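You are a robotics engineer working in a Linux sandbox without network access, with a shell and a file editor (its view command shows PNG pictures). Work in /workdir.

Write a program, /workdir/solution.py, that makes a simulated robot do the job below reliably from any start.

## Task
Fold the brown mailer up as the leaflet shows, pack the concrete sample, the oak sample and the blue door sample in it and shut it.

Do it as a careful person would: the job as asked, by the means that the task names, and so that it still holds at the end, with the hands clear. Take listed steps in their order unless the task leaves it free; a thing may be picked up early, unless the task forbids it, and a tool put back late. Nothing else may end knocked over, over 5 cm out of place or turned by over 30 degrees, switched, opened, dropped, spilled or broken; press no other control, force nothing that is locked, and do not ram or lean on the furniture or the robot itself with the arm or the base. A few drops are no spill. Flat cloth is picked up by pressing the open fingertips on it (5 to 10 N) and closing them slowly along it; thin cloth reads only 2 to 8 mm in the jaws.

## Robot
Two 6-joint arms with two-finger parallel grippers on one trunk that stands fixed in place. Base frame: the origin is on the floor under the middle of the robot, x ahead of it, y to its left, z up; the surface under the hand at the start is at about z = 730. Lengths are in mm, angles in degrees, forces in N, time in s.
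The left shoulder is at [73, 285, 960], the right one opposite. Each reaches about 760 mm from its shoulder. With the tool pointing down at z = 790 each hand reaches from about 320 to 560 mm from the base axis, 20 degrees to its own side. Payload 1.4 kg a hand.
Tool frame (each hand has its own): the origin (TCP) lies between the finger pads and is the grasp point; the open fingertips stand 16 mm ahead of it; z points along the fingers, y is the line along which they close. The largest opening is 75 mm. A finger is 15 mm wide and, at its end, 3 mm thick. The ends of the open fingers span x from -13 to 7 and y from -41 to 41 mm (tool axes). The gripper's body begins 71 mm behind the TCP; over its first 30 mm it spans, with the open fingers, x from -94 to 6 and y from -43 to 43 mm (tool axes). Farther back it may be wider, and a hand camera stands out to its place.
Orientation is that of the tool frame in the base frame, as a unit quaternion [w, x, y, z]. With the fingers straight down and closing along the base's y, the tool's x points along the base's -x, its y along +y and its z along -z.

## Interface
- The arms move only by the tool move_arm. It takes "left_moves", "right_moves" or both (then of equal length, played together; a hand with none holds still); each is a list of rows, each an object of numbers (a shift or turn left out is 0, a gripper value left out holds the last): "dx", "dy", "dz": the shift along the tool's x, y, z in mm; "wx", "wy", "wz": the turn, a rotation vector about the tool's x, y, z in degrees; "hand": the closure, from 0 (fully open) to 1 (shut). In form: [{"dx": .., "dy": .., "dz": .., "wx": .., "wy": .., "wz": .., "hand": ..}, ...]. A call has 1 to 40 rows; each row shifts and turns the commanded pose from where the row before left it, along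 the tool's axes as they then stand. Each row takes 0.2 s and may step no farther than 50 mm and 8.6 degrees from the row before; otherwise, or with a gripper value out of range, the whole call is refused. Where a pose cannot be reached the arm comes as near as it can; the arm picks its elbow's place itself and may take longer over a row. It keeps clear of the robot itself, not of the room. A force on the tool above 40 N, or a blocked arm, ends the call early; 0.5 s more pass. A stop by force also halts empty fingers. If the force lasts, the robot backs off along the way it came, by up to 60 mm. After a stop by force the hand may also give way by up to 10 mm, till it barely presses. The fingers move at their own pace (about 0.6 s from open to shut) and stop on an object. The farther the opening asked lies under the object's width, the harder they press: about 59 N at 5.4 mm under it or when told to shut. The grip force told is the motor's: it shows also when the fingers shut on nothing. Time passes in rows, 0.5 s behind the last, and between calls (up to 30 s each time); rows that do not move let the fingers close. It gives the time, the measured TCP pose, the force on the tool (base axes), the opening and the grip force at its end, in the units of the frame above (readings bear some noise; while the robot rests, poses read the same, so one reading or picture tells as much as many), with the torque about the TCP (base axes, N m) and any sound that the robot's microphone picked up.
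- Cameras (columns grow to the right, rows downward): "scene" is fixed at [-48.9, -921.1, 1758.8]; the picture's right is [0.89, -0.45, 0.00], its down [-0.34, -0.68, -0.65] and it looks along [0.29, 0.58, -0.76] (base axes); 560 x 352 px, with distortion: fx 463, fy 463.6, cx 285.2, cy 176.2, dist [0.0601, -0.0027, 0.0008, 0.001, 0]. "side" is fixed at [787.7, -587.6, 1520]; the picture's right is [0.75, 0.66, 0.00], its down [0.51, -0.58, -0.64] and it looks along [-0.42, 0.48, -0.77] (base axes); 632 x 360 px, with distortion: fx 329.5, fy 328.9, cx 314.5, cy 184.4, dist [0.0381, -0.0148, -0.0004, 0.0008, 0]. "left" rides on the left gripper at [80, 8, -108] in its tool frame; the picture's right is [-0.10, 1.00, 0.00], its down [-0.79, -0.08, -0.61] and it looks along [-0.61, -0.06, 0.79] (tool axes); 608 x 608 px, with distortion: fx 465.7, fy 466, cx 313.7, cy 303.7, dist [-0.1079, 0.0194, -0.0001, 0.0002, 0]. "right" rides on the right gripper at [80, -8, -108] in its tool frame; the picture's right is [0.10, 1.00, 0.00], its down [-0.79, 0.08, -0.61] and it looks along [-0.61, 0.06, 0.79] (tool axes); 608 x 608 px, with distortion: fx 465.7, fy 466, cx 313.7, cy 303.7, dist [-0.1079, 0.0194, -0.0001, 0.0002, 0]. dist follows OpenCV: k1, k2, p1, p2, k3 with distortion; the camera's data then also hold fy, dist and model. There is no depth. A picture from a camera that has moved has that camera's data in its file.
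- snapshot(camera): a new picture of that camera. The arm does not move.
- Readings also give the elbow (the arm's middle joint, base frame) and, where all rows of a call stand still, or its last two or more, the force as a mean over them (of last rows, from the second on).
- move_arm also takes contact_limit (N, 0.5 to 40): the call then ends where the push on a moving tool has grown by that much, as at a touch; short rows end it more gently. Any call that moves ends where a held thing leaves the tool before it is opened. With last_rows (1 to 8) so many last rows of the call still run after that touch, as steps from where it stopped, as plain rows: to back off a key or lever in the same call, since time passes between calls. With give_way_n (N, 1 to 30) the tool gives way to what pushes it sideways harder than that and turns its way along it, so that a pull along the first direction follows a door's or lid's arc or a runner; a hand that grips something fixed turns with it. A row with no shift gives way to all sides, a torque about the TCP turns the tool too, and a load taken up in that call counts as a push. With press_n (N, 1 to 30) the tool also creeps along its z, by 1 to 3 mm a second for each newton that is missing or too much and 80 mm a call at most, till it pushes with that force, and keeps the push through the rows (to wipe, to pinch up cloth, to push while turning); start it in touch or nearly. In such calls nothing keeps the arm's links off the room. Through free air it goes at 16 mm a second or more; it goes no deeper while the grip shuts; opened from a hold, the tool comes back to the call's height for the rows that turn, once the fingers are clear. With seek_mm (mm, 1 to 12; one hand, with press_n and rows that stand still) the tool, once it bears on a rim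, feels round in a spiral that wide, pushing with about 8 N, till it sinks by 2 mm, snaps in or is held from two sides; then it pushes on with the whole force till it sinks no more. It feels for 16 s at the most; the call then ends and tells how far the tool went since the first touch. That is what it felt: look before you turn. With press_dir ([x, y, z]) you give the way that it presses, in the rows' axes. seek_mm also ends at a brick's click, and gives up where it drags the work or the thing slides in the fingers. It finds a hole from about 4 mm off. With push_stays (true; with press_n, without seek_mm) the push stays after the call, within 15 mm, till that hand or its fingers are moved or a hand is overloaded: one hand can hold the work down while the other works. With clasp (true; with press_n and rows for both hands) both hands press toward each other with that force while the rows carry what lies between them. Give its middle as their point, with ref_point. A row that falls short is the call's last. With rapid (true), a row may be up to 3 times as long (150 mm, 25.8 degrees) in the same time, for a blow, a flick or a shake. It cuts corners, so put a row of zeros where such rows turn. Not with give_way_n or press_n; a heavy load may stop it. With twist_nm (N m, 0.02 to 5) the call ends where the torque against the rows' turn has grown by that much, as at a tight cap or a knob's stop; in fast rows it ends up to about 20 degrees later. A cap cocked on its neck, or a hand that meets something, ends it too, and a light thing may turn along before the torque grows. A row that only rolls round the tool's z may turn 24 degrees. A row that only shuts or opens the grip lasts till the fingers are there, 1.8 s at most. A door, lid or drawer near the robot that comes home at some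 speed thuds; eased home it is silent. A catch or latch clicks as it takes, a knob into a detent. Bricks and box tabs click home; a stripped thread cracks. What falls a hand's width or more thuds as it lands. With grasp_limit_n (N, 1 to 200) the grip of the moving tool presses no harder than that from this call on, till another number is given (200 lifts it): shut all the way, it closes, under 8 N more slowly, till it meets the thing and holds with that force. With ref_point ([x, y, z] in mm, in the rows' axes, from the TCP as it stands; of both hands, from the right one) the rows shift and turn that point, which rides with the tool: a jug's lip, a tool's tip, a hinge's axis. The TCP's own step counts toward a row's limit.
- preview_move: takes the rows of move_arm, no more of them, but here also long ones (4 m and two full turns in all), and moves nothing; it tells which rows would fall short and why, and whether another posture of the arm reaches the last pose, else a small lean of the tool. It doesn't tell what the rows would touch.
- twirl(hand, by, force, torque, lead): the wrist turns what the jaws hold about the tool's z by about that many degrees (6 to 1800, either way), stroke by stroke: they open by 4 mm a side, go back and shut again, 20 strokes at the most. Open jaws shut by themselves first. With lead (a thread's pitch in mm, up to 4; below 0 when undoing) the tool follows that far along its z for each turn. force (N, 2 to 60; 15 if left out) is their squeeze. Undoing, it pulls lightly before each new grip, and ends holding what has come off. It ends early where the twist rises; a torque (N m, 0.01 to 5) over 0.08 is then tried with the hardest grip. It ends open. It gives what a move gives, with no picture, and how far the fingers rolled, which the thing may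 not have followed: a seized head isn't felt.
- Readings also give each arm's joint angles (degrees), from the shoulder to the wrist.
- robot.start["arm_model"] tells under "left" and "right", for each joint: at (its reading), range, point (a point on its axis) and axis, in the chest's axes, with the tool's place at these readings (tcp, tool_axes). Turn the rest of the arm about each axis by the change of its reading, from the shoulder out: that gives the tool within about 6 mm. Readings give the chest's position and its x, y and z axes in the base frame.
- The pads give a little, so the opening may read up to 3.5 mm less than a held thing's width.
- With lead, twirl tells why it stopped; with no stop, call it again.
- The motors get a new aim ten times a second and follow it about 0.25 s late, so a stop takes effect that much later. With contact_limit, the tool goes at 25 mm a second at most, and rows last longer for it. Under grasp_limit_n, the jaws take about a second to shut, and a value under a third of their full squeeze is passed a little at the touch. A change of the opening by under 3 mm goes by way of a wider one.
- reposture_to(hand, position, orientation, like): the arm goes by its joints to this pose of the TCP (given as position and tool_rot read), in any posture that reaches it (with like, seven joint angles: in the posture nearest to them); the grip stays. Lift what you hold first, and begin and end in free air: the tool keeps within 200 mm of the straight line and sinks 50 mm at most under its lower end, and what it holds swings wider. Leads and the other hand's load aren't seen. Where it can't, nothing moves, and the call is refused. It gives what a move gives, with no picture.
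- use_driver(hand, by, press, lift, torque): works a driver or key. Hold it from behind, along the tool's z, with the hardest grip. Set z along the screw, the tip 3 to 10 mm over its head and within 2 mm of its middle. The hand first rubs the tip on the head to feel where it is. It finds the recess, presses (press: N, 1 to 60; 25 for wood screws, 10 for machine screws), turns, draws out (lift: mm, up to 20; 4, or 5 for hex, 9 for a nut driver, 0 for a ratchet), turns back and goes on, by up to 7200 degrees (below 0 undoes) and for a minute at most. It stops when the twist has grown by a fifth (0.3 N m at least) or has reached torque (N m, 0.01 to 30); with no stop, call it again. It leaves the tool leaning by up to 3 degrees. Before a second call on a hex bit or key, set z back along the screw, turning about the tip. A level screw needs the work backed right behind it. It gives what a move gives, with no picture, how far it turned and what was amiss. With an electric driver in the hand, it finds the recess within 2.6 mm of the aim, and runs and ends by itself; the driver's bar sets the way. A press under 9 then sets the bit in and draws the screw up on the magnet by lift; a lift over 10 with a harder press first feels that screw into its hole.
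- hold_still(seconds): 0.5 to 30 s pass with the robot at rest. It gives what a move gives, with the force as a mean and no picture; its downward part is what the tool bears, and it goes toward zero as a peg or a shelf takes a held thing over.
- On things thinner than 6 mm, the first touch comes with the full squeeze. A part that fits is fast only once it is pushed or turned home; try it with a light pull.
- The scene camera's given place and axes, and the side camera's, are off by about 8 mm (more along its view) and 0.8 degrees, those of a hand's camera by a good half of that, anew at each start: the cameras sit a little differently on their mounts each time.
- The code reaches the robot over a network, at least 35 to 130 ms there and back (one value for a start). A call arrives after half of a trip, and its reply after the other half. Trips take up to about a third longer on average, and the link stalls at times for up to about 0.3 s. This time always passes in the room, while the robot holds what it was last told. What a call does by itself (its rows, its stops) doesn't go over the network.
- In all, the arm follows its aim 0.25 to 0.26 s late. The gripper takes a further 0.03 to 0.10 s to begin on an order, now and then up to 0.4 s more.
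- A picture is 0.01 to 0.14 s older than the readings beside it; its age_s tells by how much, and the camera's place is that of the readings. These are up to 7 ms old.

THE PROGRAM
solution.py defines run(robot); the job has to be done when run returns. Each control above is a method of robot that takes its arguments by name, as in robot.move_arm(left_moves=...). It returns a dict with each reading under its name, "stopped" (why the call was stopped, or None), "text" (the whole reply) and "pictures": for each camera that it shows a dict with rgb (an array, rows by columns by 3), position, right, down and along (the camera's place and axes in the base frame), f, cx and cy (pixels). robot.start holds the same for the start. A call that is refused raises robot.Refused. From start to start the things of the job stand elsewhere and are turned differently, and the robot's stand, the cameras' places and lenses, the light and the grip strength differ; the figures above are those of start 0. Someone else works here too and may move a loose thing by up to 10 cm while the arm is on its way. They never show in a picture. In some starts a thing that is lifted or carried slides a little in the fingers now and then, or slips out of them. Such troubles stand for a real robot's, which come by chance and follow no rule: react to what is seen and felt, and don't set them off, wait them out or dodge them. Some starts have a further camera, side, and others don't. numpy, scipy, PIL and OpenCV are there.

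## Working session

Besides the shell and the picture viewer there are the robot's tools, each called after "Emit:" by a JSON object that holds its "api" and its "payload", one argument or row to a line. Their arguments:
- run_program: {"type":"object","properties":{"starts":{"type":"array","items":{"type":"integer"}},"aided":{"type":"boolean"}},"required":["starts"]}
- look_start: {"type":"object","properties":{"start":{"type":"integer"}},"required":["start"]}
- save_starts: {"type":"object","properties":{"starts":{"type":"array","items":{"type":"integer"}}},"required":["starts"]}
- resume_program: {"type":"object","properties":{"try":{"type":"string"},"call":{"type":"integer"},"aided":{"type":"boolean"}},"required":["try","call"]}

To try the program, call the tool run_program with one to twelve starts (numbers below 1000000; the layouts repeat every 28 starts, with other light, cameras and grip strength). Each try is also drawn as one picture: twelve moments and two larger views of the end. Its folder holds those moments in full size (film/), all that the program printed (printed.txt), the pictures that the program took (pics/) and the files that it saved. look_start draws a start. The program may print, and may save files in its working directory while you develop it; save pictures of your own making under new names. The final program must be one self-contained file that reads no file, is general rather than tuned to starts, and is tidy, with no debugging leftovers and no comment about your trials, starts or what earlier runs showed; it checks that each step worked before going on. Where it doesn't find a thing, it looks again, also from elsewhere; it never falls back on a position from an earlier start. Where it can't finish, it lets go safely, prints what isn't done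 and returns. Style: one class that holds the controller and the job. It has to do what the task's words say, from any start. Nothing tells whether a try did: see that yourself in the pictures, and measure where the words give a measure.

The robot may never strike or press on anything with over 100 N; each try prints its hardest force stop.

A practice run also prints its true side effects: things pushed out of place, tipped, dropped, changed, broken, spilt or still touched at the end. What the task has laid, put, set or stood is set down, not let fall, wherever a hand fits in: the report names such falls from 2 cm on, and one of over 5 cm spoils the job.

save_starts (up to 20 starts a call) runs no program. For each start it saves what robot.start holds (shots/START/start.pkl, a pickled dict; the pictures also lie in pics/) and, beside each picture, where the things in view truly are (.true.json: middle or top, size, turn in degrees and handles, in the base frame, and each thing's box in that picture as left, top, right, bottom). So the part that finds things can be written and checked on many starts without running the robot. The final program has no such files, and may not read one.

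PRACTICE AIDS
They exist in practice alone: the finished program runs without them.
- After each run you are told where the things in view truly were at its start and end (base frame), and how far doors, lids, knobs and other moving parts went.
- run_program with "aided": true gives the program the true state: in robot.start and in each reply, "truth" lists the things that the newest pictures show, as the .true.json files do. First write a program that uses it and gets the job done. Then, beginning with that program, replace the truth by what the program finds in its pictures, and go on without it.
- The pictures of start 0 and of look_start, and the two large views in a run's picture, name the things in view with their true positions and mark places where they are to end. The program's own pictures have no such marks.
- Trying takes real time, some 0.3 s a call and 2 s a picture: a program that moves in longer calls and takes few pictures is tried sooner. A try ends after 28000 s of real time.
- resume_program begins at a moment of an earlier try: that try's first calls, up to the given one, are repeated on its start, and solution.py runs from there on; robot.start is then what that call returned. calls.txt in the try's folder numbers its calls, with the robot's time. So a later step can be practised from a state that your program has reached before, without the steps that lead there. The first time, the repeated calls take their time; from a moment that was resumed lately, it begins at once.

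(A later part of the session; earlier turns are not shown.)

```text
truly, parts that move: brown mailer left outer wall turns from 90 (shut) to 0 (open) degrees: 0 at the start, -0.1 to 90.3 on the way, 89.7 at the end; brown mailer front wall turns from 90 (shut) to 0 (open) degrees: 0 at the start, -0.1 to 146.5 on the way, 86.7 at the end; brown mailer left inner wall turns from 90 (shut) to 0 (open) degrees: 0 at the start, 0 to 111.6 on the way, 97 at the end; brown mailer left front ear turns from 90 (shut) to 0 (open) degrees: -0 at the start, -27.4 to 147.8 on the way, 89.5 at the end; brown mailer back wall turns from 90 (shut) to 0 (open) degrees: -0 at the start, -0.1 to 91.1 on the way, 91 at the end; brown mailer left wall top turns from 90 (shut) to 0 (open) degrees: 0 at the start, -0.9 to 97.6 on the way, 82.4 at the end; brown mailer left back ear turns from 90 (shut) to 0 (open) degrees: 0 at the start, -3.7 to 153.3 on the way, 89.6 at the end; brown mailer right outer wall turns from 90 (shut) to 0 (open) degrees: -0 at the start, -0.1 to 90.3 on the way, 89.7 at the end
The mailer is folded, packed and shut.

start 173: the program ran to its end; ended at 1184 s after 680 calls; force stops 0; side effects: none; picture: runs/091_start173/film.png
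truly, at the start (base frame, mm): brown mailer middle [262.0, -132.0, 731.0], turned -101.0 degrees; concrete sample middle [279.0, 171.0, 738.0], turned -28.0 degrees; brown mailer inside top [266.0, -132.0, 733.0], turned -101.0 degrees; oak sample middle [193.0, 134.0, 738.0], turned -168.0 degrees; blue door sample middle [443.0, 108.0, 738.0], turned -116.0 degrees; brown mailer back wall middle [358.0, -150.0, 731.0], turned to -0.0 degrees (shut 90.0, open 0.0); brown mailer lid middle [453.0, -167.0, 731.0], turned to -0.0 degrees (shut 90.0, open 0.0); brown mailer left back ear middle [380.0, -24.0, 731.0], turned to 0.0 degrees (shut 90.0, open 0.0); brown mailer left lid wing middle [475.0, -50.0, 731.0], turned to 0.0 degrees (shut 90.0, open 0.0); brown mailer right back ear middle [333.0, -275.0, 731.0], turned to 0.0 degrees (shut 90.0, open 0.0); brown mailer right lid wing middle [431.0, -285.0, 731.0], turned to 0.0 degrees (shut 90.0, open 0.0); brown mailer left outer wall middle [287.0, 6.0, 731.0], turned to 0.0 degrees (shut 90.0, open 0.0); brown mailer left inner wall middle [302.0, 84.0, 731.0], turned to 0.0 degrees (shut 90.0, open 0.0); brown mailer left wall top middle [295.0, 45.0, 731.0], turned to 0.0 degrees (shut 90.0, open 0.0); brown mailer tuck flap middle [544.0, -184.0, 731.0], turned to -0.0 degrees (shut 90.0, open 0.0); brown mailer right outer wall middle [236.0, -269.0, 731.0], turned to 0.0 degrees (shut 90.0, open 0.0)
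truly, at the end (base frame, mm): brown mailer middle [389.0, -39.0, 731.0], turned -90.0 degrees; concrete sample middle [386.0, -97.0, 741.0], turned -87.0 degrees; brown mailer inside top [393.0, -39.0, 733.0], turned -90.0 degrees; oak sample middle [387.0, 24.0, 741.0], turned -92.0 degrees; blue door sample middle [384.0, -38.0, 741.0], turned -90.0 degrees; brown mailer left wall top middle [389.0, 62.0, 805.0], turned to 82.4 degrees (shut 90.0, open 0.0); brown mailer left front ear middle [353.0, 61.0, 768.0], turned to 89.5 degrees (shut 90.0, open 0.0); brown mailer left lid wing middle [390.0, 53.0, 775.0], turned to 91.5 degrees (shut 90.0, open 0.0); brown mailer left outer wall middle [389.0, 65.0, 768.0], turned to 89.7 degrees (shut 90.0, open 0.0); brown mailer left inner wall middle [389.0, 58.0, 769.0], turned to 97.0 degrees (shut 90.0, open 0.0); brown mailer right wall top middle [390.0, -139.0, 805.0], turned to 83.8 degrees (shut 90.0, open 0.0); brown mailer lid middle [390.0, -39.0, 802.0], turned to 91.2 degrees (shut 90.0, open 0.0); brown mailer left back ear middle [422.0, 62.0, 766.0], turned to 89.6 degrees (shut 90.0, open 0.0); brown mailer front wall middle [326.0, -39.0, 768.0], turned to 86.3 degrees (shut 90.0, open 0.0); brown mailer right front ear middle [354.0, -139.0, 768.0], turned to 89.5 degrees (shut 90.0, open 0.0); brown mailer tuck flap middle [330.0, -39.0, 767.0], turned to 88.4 degrees (shut 90.0, open 0.0)
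truly, parts that move: brown mailer back wall turns from 90 (shut) to 0 (open) degrees: -0 at the start, -0 to 91.1 on the way, 91 at the end; brown mailer lid turns from 90 (shut) to 0 (open) degrees: -0 at the start, -19.7 to 91.2 on the way, 91.2 at the end; brown mailer left back ear turns from 90 (shut) to 0 (open) degrees: 0 at the start, -3.7 to 156.8 on the way, 89.6 at the end; brown mailer left lid wing turns from 90 (shut) to 0 (open) degrees: 0 at the start, 0 to 172 on the way, 91.5 at the end; brown mailer right back ear turns from 90 (shut) to 0 (open) degrees: 0 at the start, -1.2 to 153.6 on the way, 89.6 at the end; brown mailer right lid wing turns from 90 (shut) to 0 (open) degrees: 0 at the start, 0 to 172 on the way, 91.2 at the end; brown mailer left outer wall turns from 90 (shut) to 0 (open) degrees: 0 at the start, -0.2 to 90.3 on the way, 89.7 at the end; brown mailer left inner wall turns from 90 (shut) to 0 (open) degrees: 0 at the start, 0 to 111.5 on the way, 97 at the end
While I tried to move the samples out of the blank's way: a pose was out of reach
While I tried to move the samples out of the blank's way: a pose was out of reach
The mailer is folded, packed and shut.

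start 174: the program ran to its end; ended at 1032 s after 585 calls; force stops 0; side effects: none; picture: runs/091_start174/film.png
truly, at the start (base frame, mm): brown mailer middle [425.0, -40.0, 731.0], turned -154.0 degrees; concrete sample middle [386.0, 170.0, 738.0], turned -98.0 degrees; brown mailer inside top [426.0, -44.0, 733.0], turned -154.0 degrees; oak sample middle [492.0, 190.0, 738.0], turned -113.0 degrees; blue door sample middle [433.0, 324.0, 738.0], turned -47.0 degrees; brown mailer right outer wall middle [299.0, -102.0, 731.0], turned to -0.0 degrees (shut 90.0, open 0.0); brown mailer right front ear middle [267.0, -9.0, 731.0], turned to -0.0 degrees (shut 90.0, open 0.0); brown mailer right wall top middle [263.0, -119.0, 731.0], turned to 0.0 degrees (shut 90.0, open 0.0); brown mailer right back ear middle [352.0, -183.0, 731.0], turned to 0.0 degrees (shut 90.0, open 0.0); brown mailer right inner wall middle [228.0, -136.0, 731.0], turned to 0.0 degrees (shut 90.0, open 0.0); brown mailer front wall middle [382.0, 48.0, 731.0], turned to 0.0 degrees (shut 90.0, open 0.0); brown mailer back wall middle [468.0, -128.0, 731.0], turned to -0.0 degrees (shut 90.0, open 0.0); swivel spout middle [459.0, 487.0, 842.0], turned 50.0 degrees; brown mailer right lid wing middle [403.0, -267.0, 731.0], turned to 0.0 degrees (shut 90.0, open 0.0); brown mailer lid middle [510.0, -215.0, 731.0], turned to -0.0 degrees (shut 90.0, open 0.0); soap nozzle middle [411.0, 411.0, 742.0], turned 80.0 degrees
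truly, at the end (base frame, mm): brown mailer middle [388.0, -37.0, 731.0], turned -91.0 degrees; concrete sample middle [382.0, -98.0, 741.0], turned -91.0 degrees; brown mailer inside top [392.0, -37.0, 733.0], turned -91.0 degrees; oak sample middle [384.0, 23.0, 741.0], turned -93.0 degrees; brown mailer left wall top middle [389.0, 63.0, 805.0], turned to 83.0 degrees (shut 90.0, open 0.0); brown mailer left front ear middle [353.0, 63.0, 768.0], turned to 89.5 degrees (shut 90.0, open 0.0); brown mailer left lid wing middle [390.0, 54.0, 775.0], turned to 91.0 degrees (shut 90.0, open 0.0); brown mailer left outer wall middle [389.0, 66.0, 768.0], turned to 89.7 degrees (shut 90.0, open 0.0); brown mailer left inner wall middle [389.0, 59.0, 769.0], turned to 96.4 degrees (shut 90.0, open 0.0); brown mailer right wall top middle [387.0, -138.0, 805.0], turned to 83.2 degrees (shut 90.0, open 0.0); brown mailer lid middle [388.0, -37.0, 802.0], turned to 91.2 degrees (shut 90.0, open 0.0); brown mailer left back ear middle [422.0, 62.0, 766.0], turned to 89.6 degrees (shut 90.0, open 0.0); brown mailer front wall middle [324.0, -37.0, 768.0], turned to 86.1 degrees (shut 90.0, open 0.0); brown mailer tuck flap middle [329.0, -37.0, 767.0], turned to 88.4 degrees (shut 90.0, open 0.0); brown mailer right front ear middle [351.0, -137.0, 768.0], turned to 89.5 degrees (shut 90.0, open 0.0); brown mailer right outer wall middle [387.0, -141.0, 768.0], turned to 89.7 degrees (shut 90.0, open 0.0)
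truly, parts that move: brown mailer right outer wall turns from 90 (shut) to 0 (open) degrees: -0 at the start, -0.1 to 90.3 on the way, 89.7 at the end; brown mailer right front ear turns from 90 (shut) to 0 (open) degrees: -0 at the start, -24.3 to 150.5 on the way, 89.5 at the end; brown mailer right wall top turns from 90 (shut) to 0 (open) degrees: 0 at the start, -0.1 to 97.8 on the way, 83.2 at the end; brown mailer right back ear turns from 90 (shut) to 0 (open) degrees: 0 at the start, -1.3 to 154.1 on the way, 89.6 at the end; brown mailer right inner wall turns from 90 (shut) to 0 (open) degrees: 0 at the start, -0.1 to 111.3 on the way, 96.3 at the end; brown mailer front wall turns from 90 (shut) to 0 (open) degrees: 0 at the start, 0 to 145.4 on the way, 86.1 at the end; brown mailer back wall turns from 90 (shut) to 0 (open) degrees: -0 at the start, -0 to 91.1 on the way, 91 at the end; brown mailer right lid wing turns from 90 (shut) to 0 (open) degrees: 0 at the start, 0 to 169.6 on the way, 89.2 at the end
The mailer is folded, packed and shut.

start 175: the program ran to its end; ended at 1075 s after 623 calls; force stops 0; side effects: none; picture: runs/091_start175/film.png
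truly, at the start (base frame, mm): brown mailer middle [437.0, -193.0, 731.0], turned -83.0 degrees; concrete sample middle [428.0, 236.0, 738.0], turned 26.0 degrees; brown mailer inside top [441.0, -193.0, 733.0], turned -83.0 degrees; oak sample middle [634.0, 52.0, 738.0], turned 16.0 degrees; blue door sample middle [624.0, 214.0, 738.0], turned -116.0 degrees; brown mailer left inner wall middle [410.0, 24.0, 731.0], turned to 0.0 degrees (shut 90.0, open 0.0); brown mailer left wall top middle [415.0, -15.0, 731.0], turned to 0.0 degrees (shut 90.0, open 0.0); brown mailer left front ear middle [326.0, -79.0, 731.0], turned to -0.0 degrees (shut 90.0, open 0.0); brown mailer left outer wall middle [420.0, -54.0, 731.0], turned to 0.0 degrees (shut 90.0, open 0.0); brown mailer front wall middle [340.0, -205.0, 731.0], turned to 0.0 degrees (shut 90.0, open 0.0); brown mailer left back ear middle [517.0, -55.0, 731.0], turned to 0.0 degrees (shut 90.0, open 0.0); spout bush middle [400.0, 375.0, 747.0], turned -90.0 degrees; brown mailer right front ear middle [357.0, -332.0, 731.0], turned to -0.0 degrees (shut 90.0, open 0.0); spout trim ring middle [470.0, 375.0, 736.0], turned -90.0 degrees; brown mailer left lid wing middle [616.0, -51.0, 731.0], turned to 0.0 degrees (shut 90.0, open 0.0); soap nozzle middle [561.0, 361.0, 742.0], turned 80.0 degrees
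truly, at the end (base frame, mm): brown mailer middle [389.0, -46.0, 731.0], turned -90.0 degrees; concrete sample middle [386.0, -107.0, 741.0], turned 91.0 degrees; brown mailer inside top [393.0, -46.0, 733.0], turned -90.0 degrees; oak sample middle [387.0, 13.0, 741.0], turned 84.0 degrees; blue door sample middle [386.0, -48.0, 741.0], turned -91.0 degrees; brown mailer left wall top middle [389.0, 54.0, 805.0], turned to 81.5 degrees (shut 90.0, open 0.0); brown mailer right wall top middle [388.0, -146.0, 805.0], turned to 82.5 degrees (shut 90.0, open 0.0); brown mailer left front ear middle [353.0, 54.0, 768.0], turned to 89.5 degrees (shut 90.0, open 0.0); brown mailer left lid wing middle [390.0, 46.0, 775.0], turned to 89.9 degrees (shut 90.0, open 0.0); brown mailer left outer wall middle [389.0, 58.0, 768.0], turned to 89.7 degrees (shut 90.0, open 0.0); brown mailer left inner wall middle [389.0, 51.0, 770.0], turned to 97.9 degrees (shut 90.0, open 0.0); brown mailer right front ear middle [352.0, -146.0, 768.0], turned to 89.5 degrees (shut 90.0, open 0.0); brown mailer lid middle [389.0, -46.0, 802.0], turned to 91.2 degrees (shut 90.0, open 0.0); brown mailer right lid wing middle [389.0, -138.0, 775.0], turned to 89.2 degrees (shut 90.0, open 0.0); brown mailer right outer wall middle [388.0, -149.0, 768.0], turned to 89.7 degrees (shut 90.0, open 0.0); brown mailer left back ear middle [422.0, 54.0, 766.0], turned to 89.6 degrees (shut 90.0, open 0.0)
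truly, parts that move: brown mailer left inner wall turns from 90 (shut) to 0 (open) degrees: 0 at the start, 0 to 111.7 on the way, 97.9 at the end; brown mailer left wall top turns from 90 (shut) to 0 (open) degrees: 0 at the start, -0.8 to 97.7 on the way, 81.5 at the end; brown mailer left front ear turns from 90 (shut) to 0 (open) degrees: -0 at the start, -27.9 to 149 on the way, 89.5 at the end; brown mailer left outer wall turns from 90 (shut) to 0 (open) degrees: 0 at the start, -0.1 to 90.3 on the way, 89.7 at the end; brown mailer front wall turns from 90 (shut) to 0 (open) degrees: 0 at the start, 0 to 147.2 on the way, 86.4 at the end; brown mailer left back ear turns from 90 (shut) to 0 (open) degrees: 0 at the start, -3.7 to 154.8 on the way, 89.6 at the end; brown mailer right front ear turns from 90 (shut) to 0 (open) degrees: -0 at the start, -27.9 to 151 on the way, 89.5 at the end; brown mailer left lid wing turns from 90 (shut) to 0 (open) degrees: 0 at the start, 0 to 172 on the way, 89.9 at the end
The mailer is folded, packed and shut.

start 244: the program ran to its end; ended at 1350 s after 735 calls; force stops 0; side effects: none; picture: runs/091_start244/film.png
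truly, at the start (base frame, mm): brown mailer middle [250.0, -352.0, 731.0], turned 139.0 degrees; concrete sample middle [272.0, 1.0, 738.0], turned -116.0 degrees; brown mailer inside top [248.0, -355.0, 733.0], turned 139.0 degrees; oak sample middle [385.0, -34.0, 738.0], turned -144.0 degrees; blue door sample middle [409.0, -147.0, 738.0], turned 61.0 degrees; spout bush middle [407.0, 124.0, 747.0], turned -135.0 degrees; brown mailer right front ear middle [216.0, -196.0, 731.0], turned to -0.0 degrees (shut 90.0, open 0.0); brown mailer left outer wall middle [357.0, -443.0, 731.0], turned to 0.0 degrees (shut 90.0, open 0.0); brown mailer left back ear middle [285.0, -508.0, 731.0], turned to 0.0 degrees (shut 90.0, open 0.0); spout trim ring middle [456.0, 74.0, 736.0], turned -135.0 degrees; brown mailer back wall middle [187.0, -427.0, 731.0], turned to -0.0 degrees (shut 90.0, open 0.0); brown mailer left wall top middle [387.0, -469.0, 731.0], turned to 0.0 degrees (shut 90.0, open 0.0); soap nozzle middle [511.0, 0.0, 742.0], turned 35.0 degrees; brown mailer left front ear middle [410.0, -362.0, 731.0], turned to -0.0 degrees (shut 90.0, open 0.0); brown mailer left inner wall middle [417.0, -495.0, 731.0], turned to 0.0 degrees (shut 90.0, open 0.0); brown mailer front wall middle [314.0, -278.0, 731.0], turned to 0.0 degrees (shut 90.0, open 0.0)
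truly, at the end (base frame, mm): brown mailer middle [359.0, -61.0, 731.0], turned -106.0 degrees; concrete sample middle [373.0, -2.0, 741.0], turned 69.0 degrees; brown mailer inside top [363.0, -62.0, 733.0], turned -106.0 degrees; oak sample middle [338.0, -119.0, 741.0], turned 79.0 degrees; blue door sample middle [356.0, -60.0, 741.0], turned 75.0 degrees; brown mailer left wall top middle [386.0, 35.0, 805.0], turned to 83.4 degrees (shut 90.0, open 0.0); brown mailer right wall top middle [332.0, -158.0, 805.0], turned to 82.7 degrees (shut 90.0, open 0.0); brown mailer left front ear middle [352.0, 45.0, 769.0], turned to 89.5 degrees (shut 90.0, open 0.0); brown mailer left lid wing middle [385.0, 27.0, 775.0], turned to 89.9 degrees (shut 90.0, open 0.0); brown mailer left outer wall middle [387.0, 38.0, 768.0], turned to 89.7 degrees (shut 90.0, open 0.0); brown mailer left inner wall middle [385.0, 32.0, 769.0], turned to 96.0 degrees (shut 90.0, open 0.0); brown mailer right lid wing middle [336.0, -149.0, 775.0], turned to 91.3 degrees (shut 90.0, open 0.0); brown mailer right outer wall middle [331.0, -161.0, 768.0], turned to 89.7 degrees (shut 90.0, open 0.0); brown mailer lid middle [359.0, -61.0, 802.0], turned to 91.2 degrees (shut 90.0, open 0.0); spout bush middle [407.0, 124.0, 747.0], turned -135.0 degrees; brown mailer right front ear middle [297.0, -148.0, 769.0], turned to 89.5 degrees (shut 90.0, open 0.0)
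truly, parts that move: brown mailer right front ear turns from 90 (shut) to 0 (open) degrees: -0 at the start, -24.6 to 147.6 on the way, 89.5 at the end; brown mailer left outer wall turns from 90 (shut) to 0 (open) degrees: 0 at the start, -0.1 to 90.3 on the way, 89.7 at the end; brown mailer left back ear turns from 90 (shut) to 0 (open) degrees: 0 at the start, -1.3 to 153.6 on the way, 89.6 at the end; brown mailer back wall turns from 90 (shut) to 0 (open) degrees: -0 at the start, -0 to 91.1 on the way, 91 at the end; brown mailer left wall top turns from 90 (shut) to 0 (open) degrees: 0 at the start, 0 to 98.7 on the way, 83.4 at the end; brown mailer left front ear turns from 90 (shut) to 0 (open) degrees: -0 at the start, -24.6 to 148.4 on the way, 89.5 at the end; brown mailer left inner wall turns from 90 (shut) to 0 (open) degrees: 0 at the start, 0 to 111.3 on the way, 96 at the end; brown mailer front wall turns from 90 (shut) to 0 (open) degrees: 0 at the start, 0 to 145.5 on the way, 86 at the end
The finger slipped off a flap's edge.
The mailer is folded, packed and shut.
```

```bash
cd /workdir/runs; cat > /workdir/dev/inside.py <<'EOF'
import sys,glob,cv2,numpy as np
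rows=[]
for r in sys.argv[1:]:
    fs=sorted(glob.glob('/workdir/runs/%s/pics/*.png'%r))
    fs=[f for f in fs if 'left' in f or 'right' in f]
    pick=fs[-12:-6]
    rows.append(np.hstack([cv2.resize(cv2.imread(f),(300,300)) for f in pick[2:]]+[cv2.resize(cv2.imread(fs[-1]),(300,300))]))
cv2.imwrite('/tmp/a.png',np.vstack(rows))
EOF
python /workdir/dev/inside.py 091_start169 091_start174; ls 091_start169/pics | tail -4
```

```text
732_left.json
732_left.png
733_right.json
733_right.png
```

View /tmp/a.png

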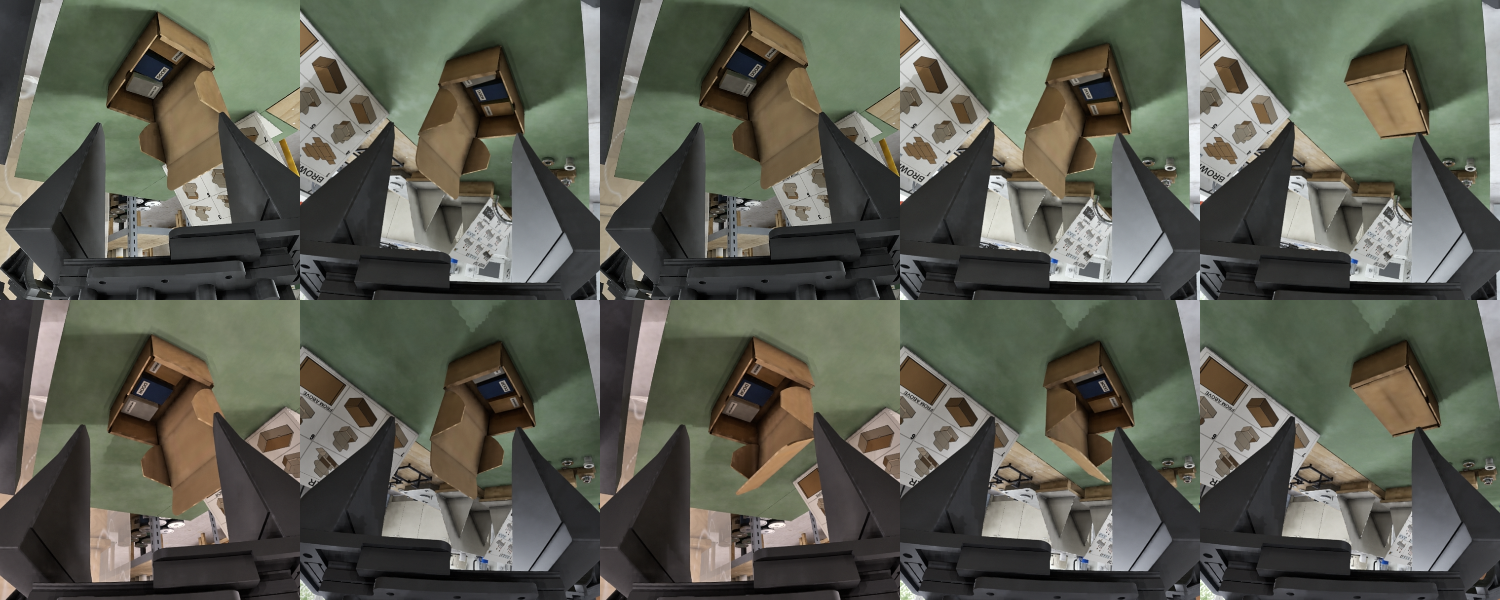

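Emit:
{"api": "run_program", "payload": {
  "starts": [176,177,178,179,180,181,182,183,184,185,186,187]
}}

```text
start 176: the program ran to its end; ended at 1080 s after 605 calls; force stops 0; side effects: none; picture: runs/092_start176/film.png
truly, at the start (base frame, mm): brown mailer middle [473.0, -187.0, 731.0], turned -122.0 degrees; concrete sample middle [351.0, 5.0, 738.0], turned 77.0 degrees; brown mailer inside top [476.0, -189.0, 733.0], turned -122.0 degrees; oak sample middle [605.0, 169.0, 738.0], turned -105.0 degrees; blue door sample middle [443.0, 97.0, 738.0], turned 97.0 degrees; brown mailer front wall middle [390.0, -136.0, 731.0], turned to 0.0 degrees (shut 90.0, open 0.0); soap pump flange middle [370.0, 425.0, 760.0], turned -90.0 degrees; brown mailer right front ear middle [324.0, -245.0, 731.0], turned to -0.0 degrees (shut 90.0, open 0.0); soap pump middle [440.0, 425.0, 778.0], turned -90.0 degrees; spout bush middle [350.0, 325.0, 747.0], turned -90.0 degrees; brown mailer right outer wall middle [400.0, -306.0, 731.0], turned to -0.0 degrees (shut 90.0, open 0.0); brown mailer left front ear middle [457.0, -27.0, 731.0], turned to -0.0 degrees (shut 90.0, open 0.0); brown mailer right wall top middle [379.0, -340.0, 731.0], turned to 0.0 degrees (shut 90.0, open 0.0); swivel spout middle [559.0, 387.0, 842.0], turned 50.0 degrees; brown mailer left outer wall middle [546.0, -67.0, 731.0], turned to 0.0 degrees (shut 90.0, open 0.0); spout trim ring middle [420.0, 325.0, 736.0], turned -90.0 degrees
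truly, at the end (base frame, mm): brown mailer middle [398.0, -42.0, 731.0], turned -91.0 degrees; concrete sample middle [395.0, -102.0, 741.0], turned 92.0 degrees; brown mailer inside top [402.0, -42.0, 733.0], turned -91.0 degrees; oak sample middle [396.0, 17.0, 741.0], turned -95.0 degrees; blue door sample middle [394.0, -43.0, 741.0], turned 89.0 degrees; brown mailer left wall top middle [400.0, 58.0, 805.0], turned to 82.2 degrees (shut 90.0, open 0.0); brown mailer left front ear middle [364.0, 59.0, 768.0], turned to 89.5 degrees (shut 90.0, open 0.0); brown mailer right wall top middle [396.0, -142.0, 805.0], turned to 84.5 degrees (shut 90.0, open 0.0); brown mailer left lid wing middle [401.0, 49.0, 775.0], turned to 91.2 degrees (shut 90.0, open 0.0); brown mailer left outer wall middle [400.0, 61.0, 768.0], turned to 89.7 degrees (shut 90.0, open 0.0); brown mailer left inner wall middle [400.0, 54.0, 769.0], turned to 97.2 degrees (shut 90.0, open 0.0); brown mailer lid middle [398.0, -42.0, 802.0], turned to 91.2 degrees (shut 90.0, open 0.0); brown mailer right front ear middle [360.0, -142.0, 768.0], turned to 89.5 degrees (shut 90.0, open 0.0); brown mailer left back ear middle [433.0, 57.0, 766.0], turned to 89.6 degrees (shut 90.0, open 0.0); brown mailer front wall middle [334.0, -41.0, 768.0], turned to 86.4 degrees (shut 90.0, open 0.0); brown mailer tuck flap middle [339.0, -41.0, 767.0], turned to 88.4 degrees (shut 90.0, open 0.0)
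truly, parts that move: brown mailer front wall turns from 90 (shut) to 0 (open) degrees: 0 at the start, -0.1 to 146.6 on the way, 86.4 at the end; brown mailer right front ear turns from 90 (shut) to 0 (open) degrees: -0 at the start, -27.8 to 151.5 on the way, 89.5 at the end; brown mailer right outer wall turns from 90 (shut) to 0 (open) degrees: -0 at the start, -0.8 to 90.3 on the way, 89.6 at the end; brown mailer left front ear turns from 90 (shut) to 0 (open) degrees: -0 at the start, -27.8 to 151.3 on the way, 89.5 at the end; brown mailer right wall top turns from 90 (shut) to 0 (open) degrees: 0 at the start, -0.1 to 98.9 on the way, 84.5 at the end; brown mailer left outer wall turns from 90 (shut) to 0 (open) degrees: 0 at the start, -0.1 to 90.3 on the way, 89.7 at the end; brown mailer back wall turns from 90 (shut) to 0 (open) degrees: -0 at the start, -0 to 91.1 on the way, 91 at the end; brown mailer right inner wall turns from 90 (shut) to 0 (open) degrees: 0 at the start, 0 to 111 on the way, 94.9 at the end
While I tried to move the samples out of the blank's way: the fingers missed the blue sample
The mailer is folded, packed and shut.

start 177: the program ran to its end; ended at 1091 s after 604 calls; force stops 0; side effects: none; picture: runs/092_start177/film.png
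truly, at the start (base frame, mm): brown mailer middle [453.0, -313.0, 731.0], turned -128.0 degrees; concrete sample middle [411.0, 184.0, 738.0], turned -113.0 degrees; brown mailer inside top [456.0, -316.0, 733.0], turned -128.0 degrees; oak sample middle [325.0, 15.0, 738.0], turned -16.0 degrees; blue door sample middle [622.0, 63.0, 738.0], turned -163.0 degrees; brown mailer front wall middle [376.0, -253.0, 731.0], turned to 0.0 degrees (shut 90.0, open 0.0); spout bush middle [300.0, 325.0, 747.0], turned -90.0 degrees; brown mailer right front ear middle [298.0, -354.0, 731.0], turned to -0.0 degrees (shut 90.0, open 0.0); spout trim ring middle [370.0, 325.0, 736.0], turned -90.0 degrees; soap nozzle middle [461.0, 311.0, 742.0], turned 80.0 degrees; brown mailer left front ear middle [456.0, -153.0, 731.0], turned to -0.0 degrees (shut 90.0, open 0.0); brown mailer right outer wall middle [366.0, -423.0, 731.0], turned to 0.0 degrees (shut 90.0, open 0.0); brown mailer right wall top middle [342.0, -455.0, 731.0], turned to 0.0 degrees (shut 90.0, open 0.0); swivel spout middle [509.0, 387.0, 842.0], turned 50.0 degrees; brown mailer right inner wall middle [317.0, -485.0, 731.0], turned to 0.0 degrees (shut 90.0, open 0.0); brown mailer left outer wall middle [540.0, -203.0, 731.0], turned to 0.0 degrees (shut 90.0, open 0.0)
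truly, at the end (base frame, mm): brown mailer middle [391.0, -39.0, 731.0], turned -91.0 degrees; concrete sample middle [386.0, -99.0, 741.0], turned -90.0 degrees; brown mailer inside top [395.0, -39.0, 733.0], turned -91.0 degrees; oak sample middle [386.0, 21.0, 741.0], turned 85.0 degrees; blue door sample middle [386.0, -40.0, 741.0], turned -91.0 degrees; brown mailer left wall top middle [392.0, 61.0, 805.0], turned to 81.9 degrees (shut 90.0, open 0.0); brown mailer left front ear middle [356.0, 62.0, 768.0], turned to 89.5 degrees (shut 90.0, open 0.0); brown mailer left lid wing middle [393.0, 53.0, 775.0], turned to 90.4 degrees (shut 90.0, open 0.0); brown mailer left outer wall middle [392.0, 65.0, 768.0], turned to 89.7 degrees (shut 90.0, open 0.0); brown mailer left inner wall middle [392.0, 58.0, 769.0], turned to 97.5 degrees (shut 90.0, open 0.0); brown mailer right wall top middle [390.0, -139.0, 805.0], turned to 84.7 degrees (shut 90.0, open 0.0); brown mailer lid middle [391.0, -39.0, 802.0], turned to 91.2 degrees (shut 90.0, open 0.0); brown mailer left back ear middle [425.0, 61.0, 766.0], turned to 89.6 degrees (shut 90.0, open 0.0); brown mailer front wall middle [327.0, -38.0, 768.0], turned to 86.4 degrees (shut 90.0, open 0.0); brown mailer tuck flap middle [332.0, -38.0, 767.0], turned to 88.4 degrees (shut 90.0, open 0.0); brown mailer right front ear middle [354.0, -139.0, 768.0], turned to 89.5 degrees (shut 90.0, open 0.0)
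truly, parts that move: brown mailer front wall turns from 90 (shut) to 0 (open) degrees: 0 at the start, -0.1 to 146.1 on the way, 86.4 at the end; brown mailer right front ear turns from 90 (shut) to 0 (open) degrees: -0 at the start, -26.2 to 149.8 on the way, 89.5 at the end; brown mailer left front ear turns from 90 (shut) to 0 (open) degrees: -0 at the start, -26.2 to 148.1 on the way, 89.5 at the end; brown mailer right outer wall turns from 90 (shut) to 0 (open) degrees: 0 at the start, -0.4 to 90.3 on the way, 89.6 at the end; brown mailer right wall top turns from 90 (shut) to 0 (open) degrees: 0 at the start, -0.2 to 98.4 on the way, 84.7 at the end; brown mailer right inner wall turns from 90 (shut) to 0 (open) degrees: 0 at the start, -0.1 to 110.3 on the way, 94.7 at the end; brown mailer left outer wall turns from 90 (shut) to 0 (open) degrees: 0 at the start, -0.5 to 90.4 on the way, 89.7 at the end; brown mailer left wall top turns from 90 (shut) to 0 (open) degrees: 0 at the start, -0.8 to 96.4 on the way, 81.9 at the end
The mailer is folded, packed and shut.

start 178: the program ran to its end; ended at 1071 s after 613 calls; force stops 1, the hardest at 40 N; side effects: none; picture: runs/092_start178/film.png
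truly, at the start (base frame, mm): brown mailer middle [410.0, -211.0, 731.0], turned -44.0 degrees; concrete sample middle [250.0, 109.0, 738.0], turned -169.0 degrees; brown mailer inside top [413.0, -208.0, 733.0], turned -44.0 degrees; oak sample middle [262.0, 218.0, 738.0], turned 168.0 degrees; blue door sample middle [432.0, 133.0, 738.0], turned -149.0 degrees; brown mailer left outer wall middle [309.0, -114.0, 731.0], turned to 0.0 degrees (shut 90.0, open 0.0); brown mailer front wall middle [342.0, -281.0, 731.0], turned to 0.0 degrees (shut 90.0, open 0.0); brown mailer left front ear middle [251.0, -192.0, 731.0], turned to -0.0 degrees (shut 90.0, open 0.0); brown mailer left wall top middle [281.0, -86.0, 731.0], turned to 0.0 degrees (shut 90.0, open 0.0); brown mailer left back ear middle [385.0, -53.0, 731.0], turned to 0.0 degrees (shut 90.0, open 0.0); brown mailer back wall middle [478.0, -140.0, 731.0], turned to -0.0 degrees (shut 90.0, open 0.0); brown mailer left lid wing middle [459.0, 12.0, 731.0], turned to 0.0 degrees (shut 90.0, open 0.0); brown mailer left inner wall middle [253.0, -59.0, 731.0], turned to 0.0 degrees (shut 90.0, open 0.0); brown mailer right outer wall middle [511.0, -308.0, 731.0], turned to 0.0 degrees (shut 90.0, open 0.0); brown mailer right front ear middle [435.0, -369.0, 731.0], turned to -0.0 degrees (shut 90.0, open 0.0); brown mailer right back ear middle [569.0, -230.0, 731.0], turned to 0.0 degrees (shut 90.0, open 0.0)
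truly, at the end (base frame, mm): brown mailer middle [399.0, -40.0, 731.0], turned -92.0 degrees; concrete sample middle [390.0, -98.0, 741.0], turned -93.0 degrees; brown mailer inside top [403.0, -40.0, 733.0], turned -92.0 degrees; oak sample middle [399.0, 22.0, 741.0], turned -97.0 degrees; blue door sample middle [394.0, -40.0, 741.0], turned -94.0 degrees; brown mailer left wall top middle [403.0, 60.0, 805.0], turned to 83.5 degrees (shut 90.0, open 0.0); brown mailer left front ear middle [367.0, 62.0, 768.0], turned to 89.5 degrees (shut 90.0, open 0.0); brown mailer left lid wing middle [404.0, 52.0, 775.0], turned to 89.2 degrees (shut 90.0, open 0.0); brown mailer right wall top middle [395.0, -140.0, 805.0], turned to 83.5 degrees (shut 90.0, open 0.0); brown mailer left outer wall middle [403.0, 64.0, 768.0], turned to 89.7 degrees (shut 90.0, open 0.0); brown mailer left inner wall middle [403.0, 56.0, 769.0], turned to 95.9 degrees (shut 90.0, open 0.0); brown mailer lid middle [399.0, -40.0, 802.0], turned to 91.2 degrees (shut 90.0, open 0.0); brown mailer left back ear middle [436.0, 59.0, 766.0], turned to 89.6 degrees (shut 90.0, open 0.0); brown mailer right front ear middle [359.0, -138.0, 768.0], turned to 89.5 degrees (shut 90.0, open 0.0); brown mailer front wall middle [335.0, -37.0, 768.0], turned to 86.5 degrees (shut 90.0, open 0.0); brown mailer tuck flap middle [340.0, -37.0, 767.0], turned to 88.4 degrees (shut 90.0, open 0.0)
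truly, parts that move: brown mailer left outer wall turns from 90 (shut) to 0 (open) degrees: 0 at the start, -0.3 to 90.3 on the way, 89.7 at the end; brown mailer front wall turns from 90 (shut) to 0 (open) degrees: 0 at the start, 0 to 145.2 on the way, 86.5 at the end; brown mailer left front ear turns from 90 (shut) to 0 (open) degrees: -0 at the start, -23.6 to 148.6 on the way, 89.5 at the end; brown mailer left wall top turns from 90 (shut) to 0 (open) degrees: 0 at the start, -0.9 to 98 on the way, 83.5 at the end; brown mailer left back ear turns from 90 (shut) to 0 (open) degrees: 0 at the start, -3.8 to 155.1 on the way, 89.6 at the end; brown mailer back wall turns from 90 (shut) to 0 (open) degrees: -0 at the start, -0 to 91.1 on the way, 91 at the end; brown mailer left lid wing turns from 90 (shut) to 0 (open) degrees: 0 at the start, -0.1 to 166 on the way, 89.2 at the end; brown mailer left inner wall turns from 90 (shut) to 0 (open) degrees: 0 at the start, 0 to 111 on the way, 95.9 at the end
While I tried to move the mailer: stopped in row 26 (right hand): the force on the tool passed its limit at 40 N (the readings are from after the stop); the commanded pose is now the measured one
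The mailer is folded, packed and shut.

start 179: the program ran to its end; ended at 1136 s after 646 calls; force stops 0; side effects: none; picture: runs/092_start179/film.png
truly, at the start (base frame, mm): brown mailer middle [477.0, -145.0, 731.0], turned -116.0 degrees; concrete sample middle [398.0, 241.0, 738.0], turned -155.0 degrees; brown mailer inside top [480.0, -147.0, 733.0], turned -116.0 degrees; oak sample middle [566.0, 195.0, 738.0], turned 126.0 degrees; blue door sample middle [710.0, 123.0, 738.0], turned -139.0 degrees; brown mailer front wall middle [389.0, -101.0, 731.0], turned to 0.0 degrees (shut 90.0, open 0.0); brown mailer right front ear middle [334.0, -216.0, 731.0], turned to -0.0 degrees (shut 90.0, open 0.0); spout bush middle [350.0, 325.0, 747.0], turned -90.0 degrees; spout trim ring middle [420.0, 325.0, 736.0], turned -90.0 degrees; brown mailer left front ear middle [447.0, 12.0, 731.0], turned to -0.0 degrees (shut 90.0, open 0.0); brown mailer right outer wall middle [415.0, -270.0, 731.0], turned to 0.0 degrees (shut 90.0, open 0.0); soap nozzle middle [511.0, 311.0, 742.0], turned 80.0 degrees; brown mailer right wall top middle [397.0, -306.0, 731.0], turned to 0.0 degrees (shut 90.0, open 0.0); swivel spout middle [559.0, 387.0, 842.0], turned 50.0 degrees; soap pump middle [440.0, 425.0, 778.0], turned -90.0 degrees; soap pump flange middle [370.0, 425.0, 760.0], turned -90.0 degrees
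truly, at the end (base frame, mm): brown mailer middle [392.0, -38.0, 731.0], turned -90.0 degrees; concrete sample middle [389.0, -101.0, 741.0], turned -85.0 degrees; brown mailer inside top [396.0, -38.0, 733.0], turned -90.0 degrees; oak sample middle [390.0, 20.0, 741.0], turned 88.0 degrees; blue door sample middle [388.0, -42.0, 741.0], turned -90.0 degrees; brown mailer left wall top middle [392.0, 62.0, 805.0], turned to 83.2 degrees (shut 90.0, open 0.0); brown mailer left front ear middle [355.0, 62.0, 768.0], turned to 89.5 degrees (shut 90.0, open 0.0); brown mailer left lid wing middle [393.0, 54.0, 775.0], turned to 90.9 degrees (shut 90.0, open 0.0); brown mailer left outer wall middle [391.0, 66.0, 768.0], turned to 89.7 degrees (shut 90.0, open 0.0); brown mailer left inner wall middle [392.0, 59.0, 769.0], turned to 96.2 degrees (shut 90.0, open 0.0); brown mailer right wall top middle [393.0, -138.0, 805.0], turned to 85.7 degrees (shut 90.0, open 0.0); brown mailer lid middle [392.0, -38.0, 802.0], turned to 91.2 degrees (shut 90.0, open 0.0); brown mailer left back ear middle [425.0, 63.0, 766.0], turned to 89.6 degrees (shut 90.0, open 0.0); brown mailer front wall middle [328.0, -38.0, 768.0], turned to 86.3 degrees (shut 90.0, open 0.0); brown mailer tuck flap middle [333.0, -38.0, 767.0], turned to 88.4 degrees (shut 90.0, open 0.0); brown mailer right front ear middle [357.0, -138.0, 768.0], turned to 89.5 degrees (shut 90.0, open 0.0)
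truly, parts that move: brown mailer front wall turns from 90 (shut) to 0 (open) degrees: 0 at the start, 0 to 147.4 on the way, 86.3 at the end; brown mailer right front ear turns from 90 (shut) to 0 (open) degrees: -0 at the start, -28.7 to 154 on the way, 89.5 at the end; brown mailer left front ear turns from 90 (shut) to 0 (open) degrees: -0 at the start, -28.7 to 151.8 on the way, 89.5 at the end; brown mailer right outer wall turns from 90 (shut) to 0 (open) degrees: 0 at the start, -0.6 to 90.4 on the way, 89.6 at the end; brown mailer right wall top turns from 90 (shut) to 0 (open) degrees: 0 at the start, -0.1 to 97.2 on the way, 85.7 at the end; brown mailer left inner wall turns from 90 (shut) to 0 (open) degrees: 0 at the start, 0 to 111.1 on the way, 96.2 at the end; brown mailer left wall top turns from 90 (shut) to 0 (open) degrees: 0 at the start, -0.9 to 98.7 on the way, 83.2 at the end; brown mailer left outer wall turns from 90 (shut) to 0 (open) degrees: 0 at the start, -0.3 to 90.4 on the way, 89.7 at the end
While I tried to pack the samples: stopped in row 8 (left hand): the held thing left the tool; the commanded pose is now the measured one
While I tried to pack the samples: the fingers missed the concrete sample
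The mailer is folded, packed and shut.

start 180: the program ran to its end; ended at 1044 s after 597 calls; force stops 0; side effects: none; picture: runs/092_start180/film.png
truly, at the start (base frame, mm): brown mailer middle [335.0, -283.0, 731.0], turned -57.0 degrees; concrete sample middle [533.0, 77.0, 738.0], turned 79.0 degrees; brown mailer inside top [338.0, -281.0, 733.0], turned -57.0 degrees; oak sample middle [390.0, 101.0, 738.0], turned 144.0 degrees; blue door sample middle [282.0, 113.0, 738.0], turned 60.0 degrees; swivel spout middle [459.0, 387.0, 842.0], turned 50.0 degrees; soap pump middle [340.0, 425.0, 778.0], turned -90.0 degrees; soap pump flange middle [270.0, 425.0, 760.0], turned -90.0 degrees; soap nozzle middle [411.0, 311.0, 742.0], turned 80.0 degrees; spout trim ring middle [320.0, 325.0, 736.0], turned -90.0 degrees; spout bush middle [250.0, 325.0, 747.0], turned -90.0 degrees; brown mailer left outer wall middle [259.0, -165.0, 731.0], turned to 0.0 degrees (shut 90.0, open 0.0); brown mailer back wall middle [417.0, -229.0, 731.0], turned to -0.0 degrees (shut 90.0, open 0.0); brown mailer front wall middle [253.0, -336.0, 731.0], turned to 0.0 degrees (shut 90.0, open 0.0); brown mailer left back ear middle [347.0, -123.0, 731.0], turned to 0.0 degrees (shut 90.0, open 0.0); brown mailer left front ear middle [184.0, -228.0, 731.0], turned to -0.0 degrees (shut 90.0, open 0.0)
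truly, at the end (base frame, mm): brown mailer middle [394.0, -45.0, 731.0], turned -91.0 degrees; concrete sample middle [391.0, -106.0, 741.0], turned 91.0 degrees; brown mailer inside top [398.0, -45.0, 733.0], turned -91.0 degrees; oak sample middle [387.0, 17.0, 741.0], turned 87.0 degrees; blue door sample middle [391.0, -45.0, 741.0], turned 88.0 degrees; brown mailer left wall top middle [396.0, 55.0, 805.0], turned to 82.8 degrees (shut 90.0, open 0.0); brown mailer left front ear middle [360.0, 56.0, 768.0], turned to 89.5 degrees (shut 90.0, open 0.0); brown mailer right wall top middle [392.0, -145.0, 805.0], turned to 85.0 degrees (shut 90.0, open 0.0); brown mailer left lid wing middle [397.0, 46.0, 775.0], turned to 91.3 degrees (shut 90.0, open 0.0); brown mailer left outer wall middle [396.0, 58.0, 768.0], turned to 89.7 degrees (shut 90.0, open 0.0); brown mailer left inner wall middle [395.0, 51.0, 769.0], turned to 96.5 degrees (shut 90.0, open 0.0); brown mailer lid middle [394.0, -45.0, 802.0], turned to 91.2 degrees (shut 90.0, open 0.0); brown mailer right front ear middle [356.0, -144.0, 768.0], turned to 89.5 degrees (shut 90.0, open 0.0); brown mailer left back ear middle [429.0, 54.0, 766.0], turned to 89.6 degrees (shut 90.0, open 0.0); brown mailer right outer wall middle [392.0, -149.0, 768.0], turned to 89.6 degrees (shut 90.0, open 0.0); brown mailer right lid wing middle [393.0, -136.0, 775.0], turned to 91.5 degrees (shut 90.0, open 0.0)
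truly, parts that move: brown mailer left outer wall turns from 90 (shut) to 0 (open) degrees: 0 at the start, -0.4 to 90.4 on the way, 89.7 at the end; brown mailer back wall turns from 90 (shut) to 0 (open) degrees: -0 at the start, -0 to 91.1 on the way, 91 at the end; brown mailer front wall turns from 90 (shut) to 0 (open) degrees: 0 at the start, 0 to 147.1 on the way, 86.5 at the end; brown mailer left back ear turns from 90 (shut) to 0 (open) degrees: 0 at the start, -3.8 to 155.5 on the way, 89.6 at the end; brown mailer left front ear turns from 90 (shut) to 0 (open) degrees: -0 at the start, -27.9 to 150.7 on the way, 89.5 at the end; brown mailer right front ear turns from 90 (shut) to 0 (open) degrees: -0 at the start, -27.9 to 149.4 on the way, 89.5 at the end; brown mailer right outer wall turns from 90 (shut) to 0 (open) degrees: 0 at the start, -0.1 to 90.4 on the way, 89.6 at the end; brown mailer left wall top turns from 90 (shut) to 0 (open) degrees: 0 at the start, -0.8 to 97 on the way, 82.8 at the end
The mailer is folded, packed and shut.

start 181: the program ran to its end; ended at 1110 s after 622 calls; force stops 0; side effects: none; picture: runs/092_start181/film.png
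truly, at the start (base frame, mm): brown mailer middle [429.0, -192.0, 731.0], turned -70.0 degrees; concrete sample middle [605.0, 153.0, 738.0], turned -66.0 degrees; brown mailer inside top [433.0, -190.0, 733.0], turned -70.0 degrees; oak sample middle [341.0, 138.0, 738.0], turned 105.0 degrees; blue door sample middle [496.0, 288.0, 738.0], turned 1.0 degrees; brown mailer front wall middle [337.0, -225.0, 731.0], turned to 0.0 degrees (shut 90.0, open 0.0); brown mailer left front ear middle [295.0, -104.0, 731.0], turned to -0.0 degrees (shut 90.0, open 0.0); brown mailer left outer wall middle [382.0, -60.0, 731.0], turned to 0.0 degrees (shut 90.0, open 0.0); brown mailer left inner wall middle [355.0, 15.0, 731.0], turned to 0.0 degrees (shut 90.0, open 0.0); brown mailer left wall top middle [368.0, -22.0, 731.0], turned to 0.0 degrees (shut 90.0, open 0.0); brown mailer back wall middle [522.0, -158.0, 731.0], turned to -0.0 degrees (shut 90.0, open 0.0); brown mailer left back ear middle [477.0, -39.0, 731.0], turned to 0.0 degrees (shut 90.0, open 0.0); brown mailer right front ear middle [382.0, -344.0, 731.0], turned to -0.0 degrees (shut 90.0, open 0.0); brown mailer right outer wall middle [477.0, -323.0, 731.0], turned to -0.0 degrees (shut 90.0, open 0.0); brown mailer right back ear middle [564.0, -279.0, 731.0], turned to 0.0 degrees (shut 90.0, open 0.0); brown mailer right wall top middle [490.0, -361.0, 731.0], turned to 0.0 degrees (shut 90.0, open 0.0)
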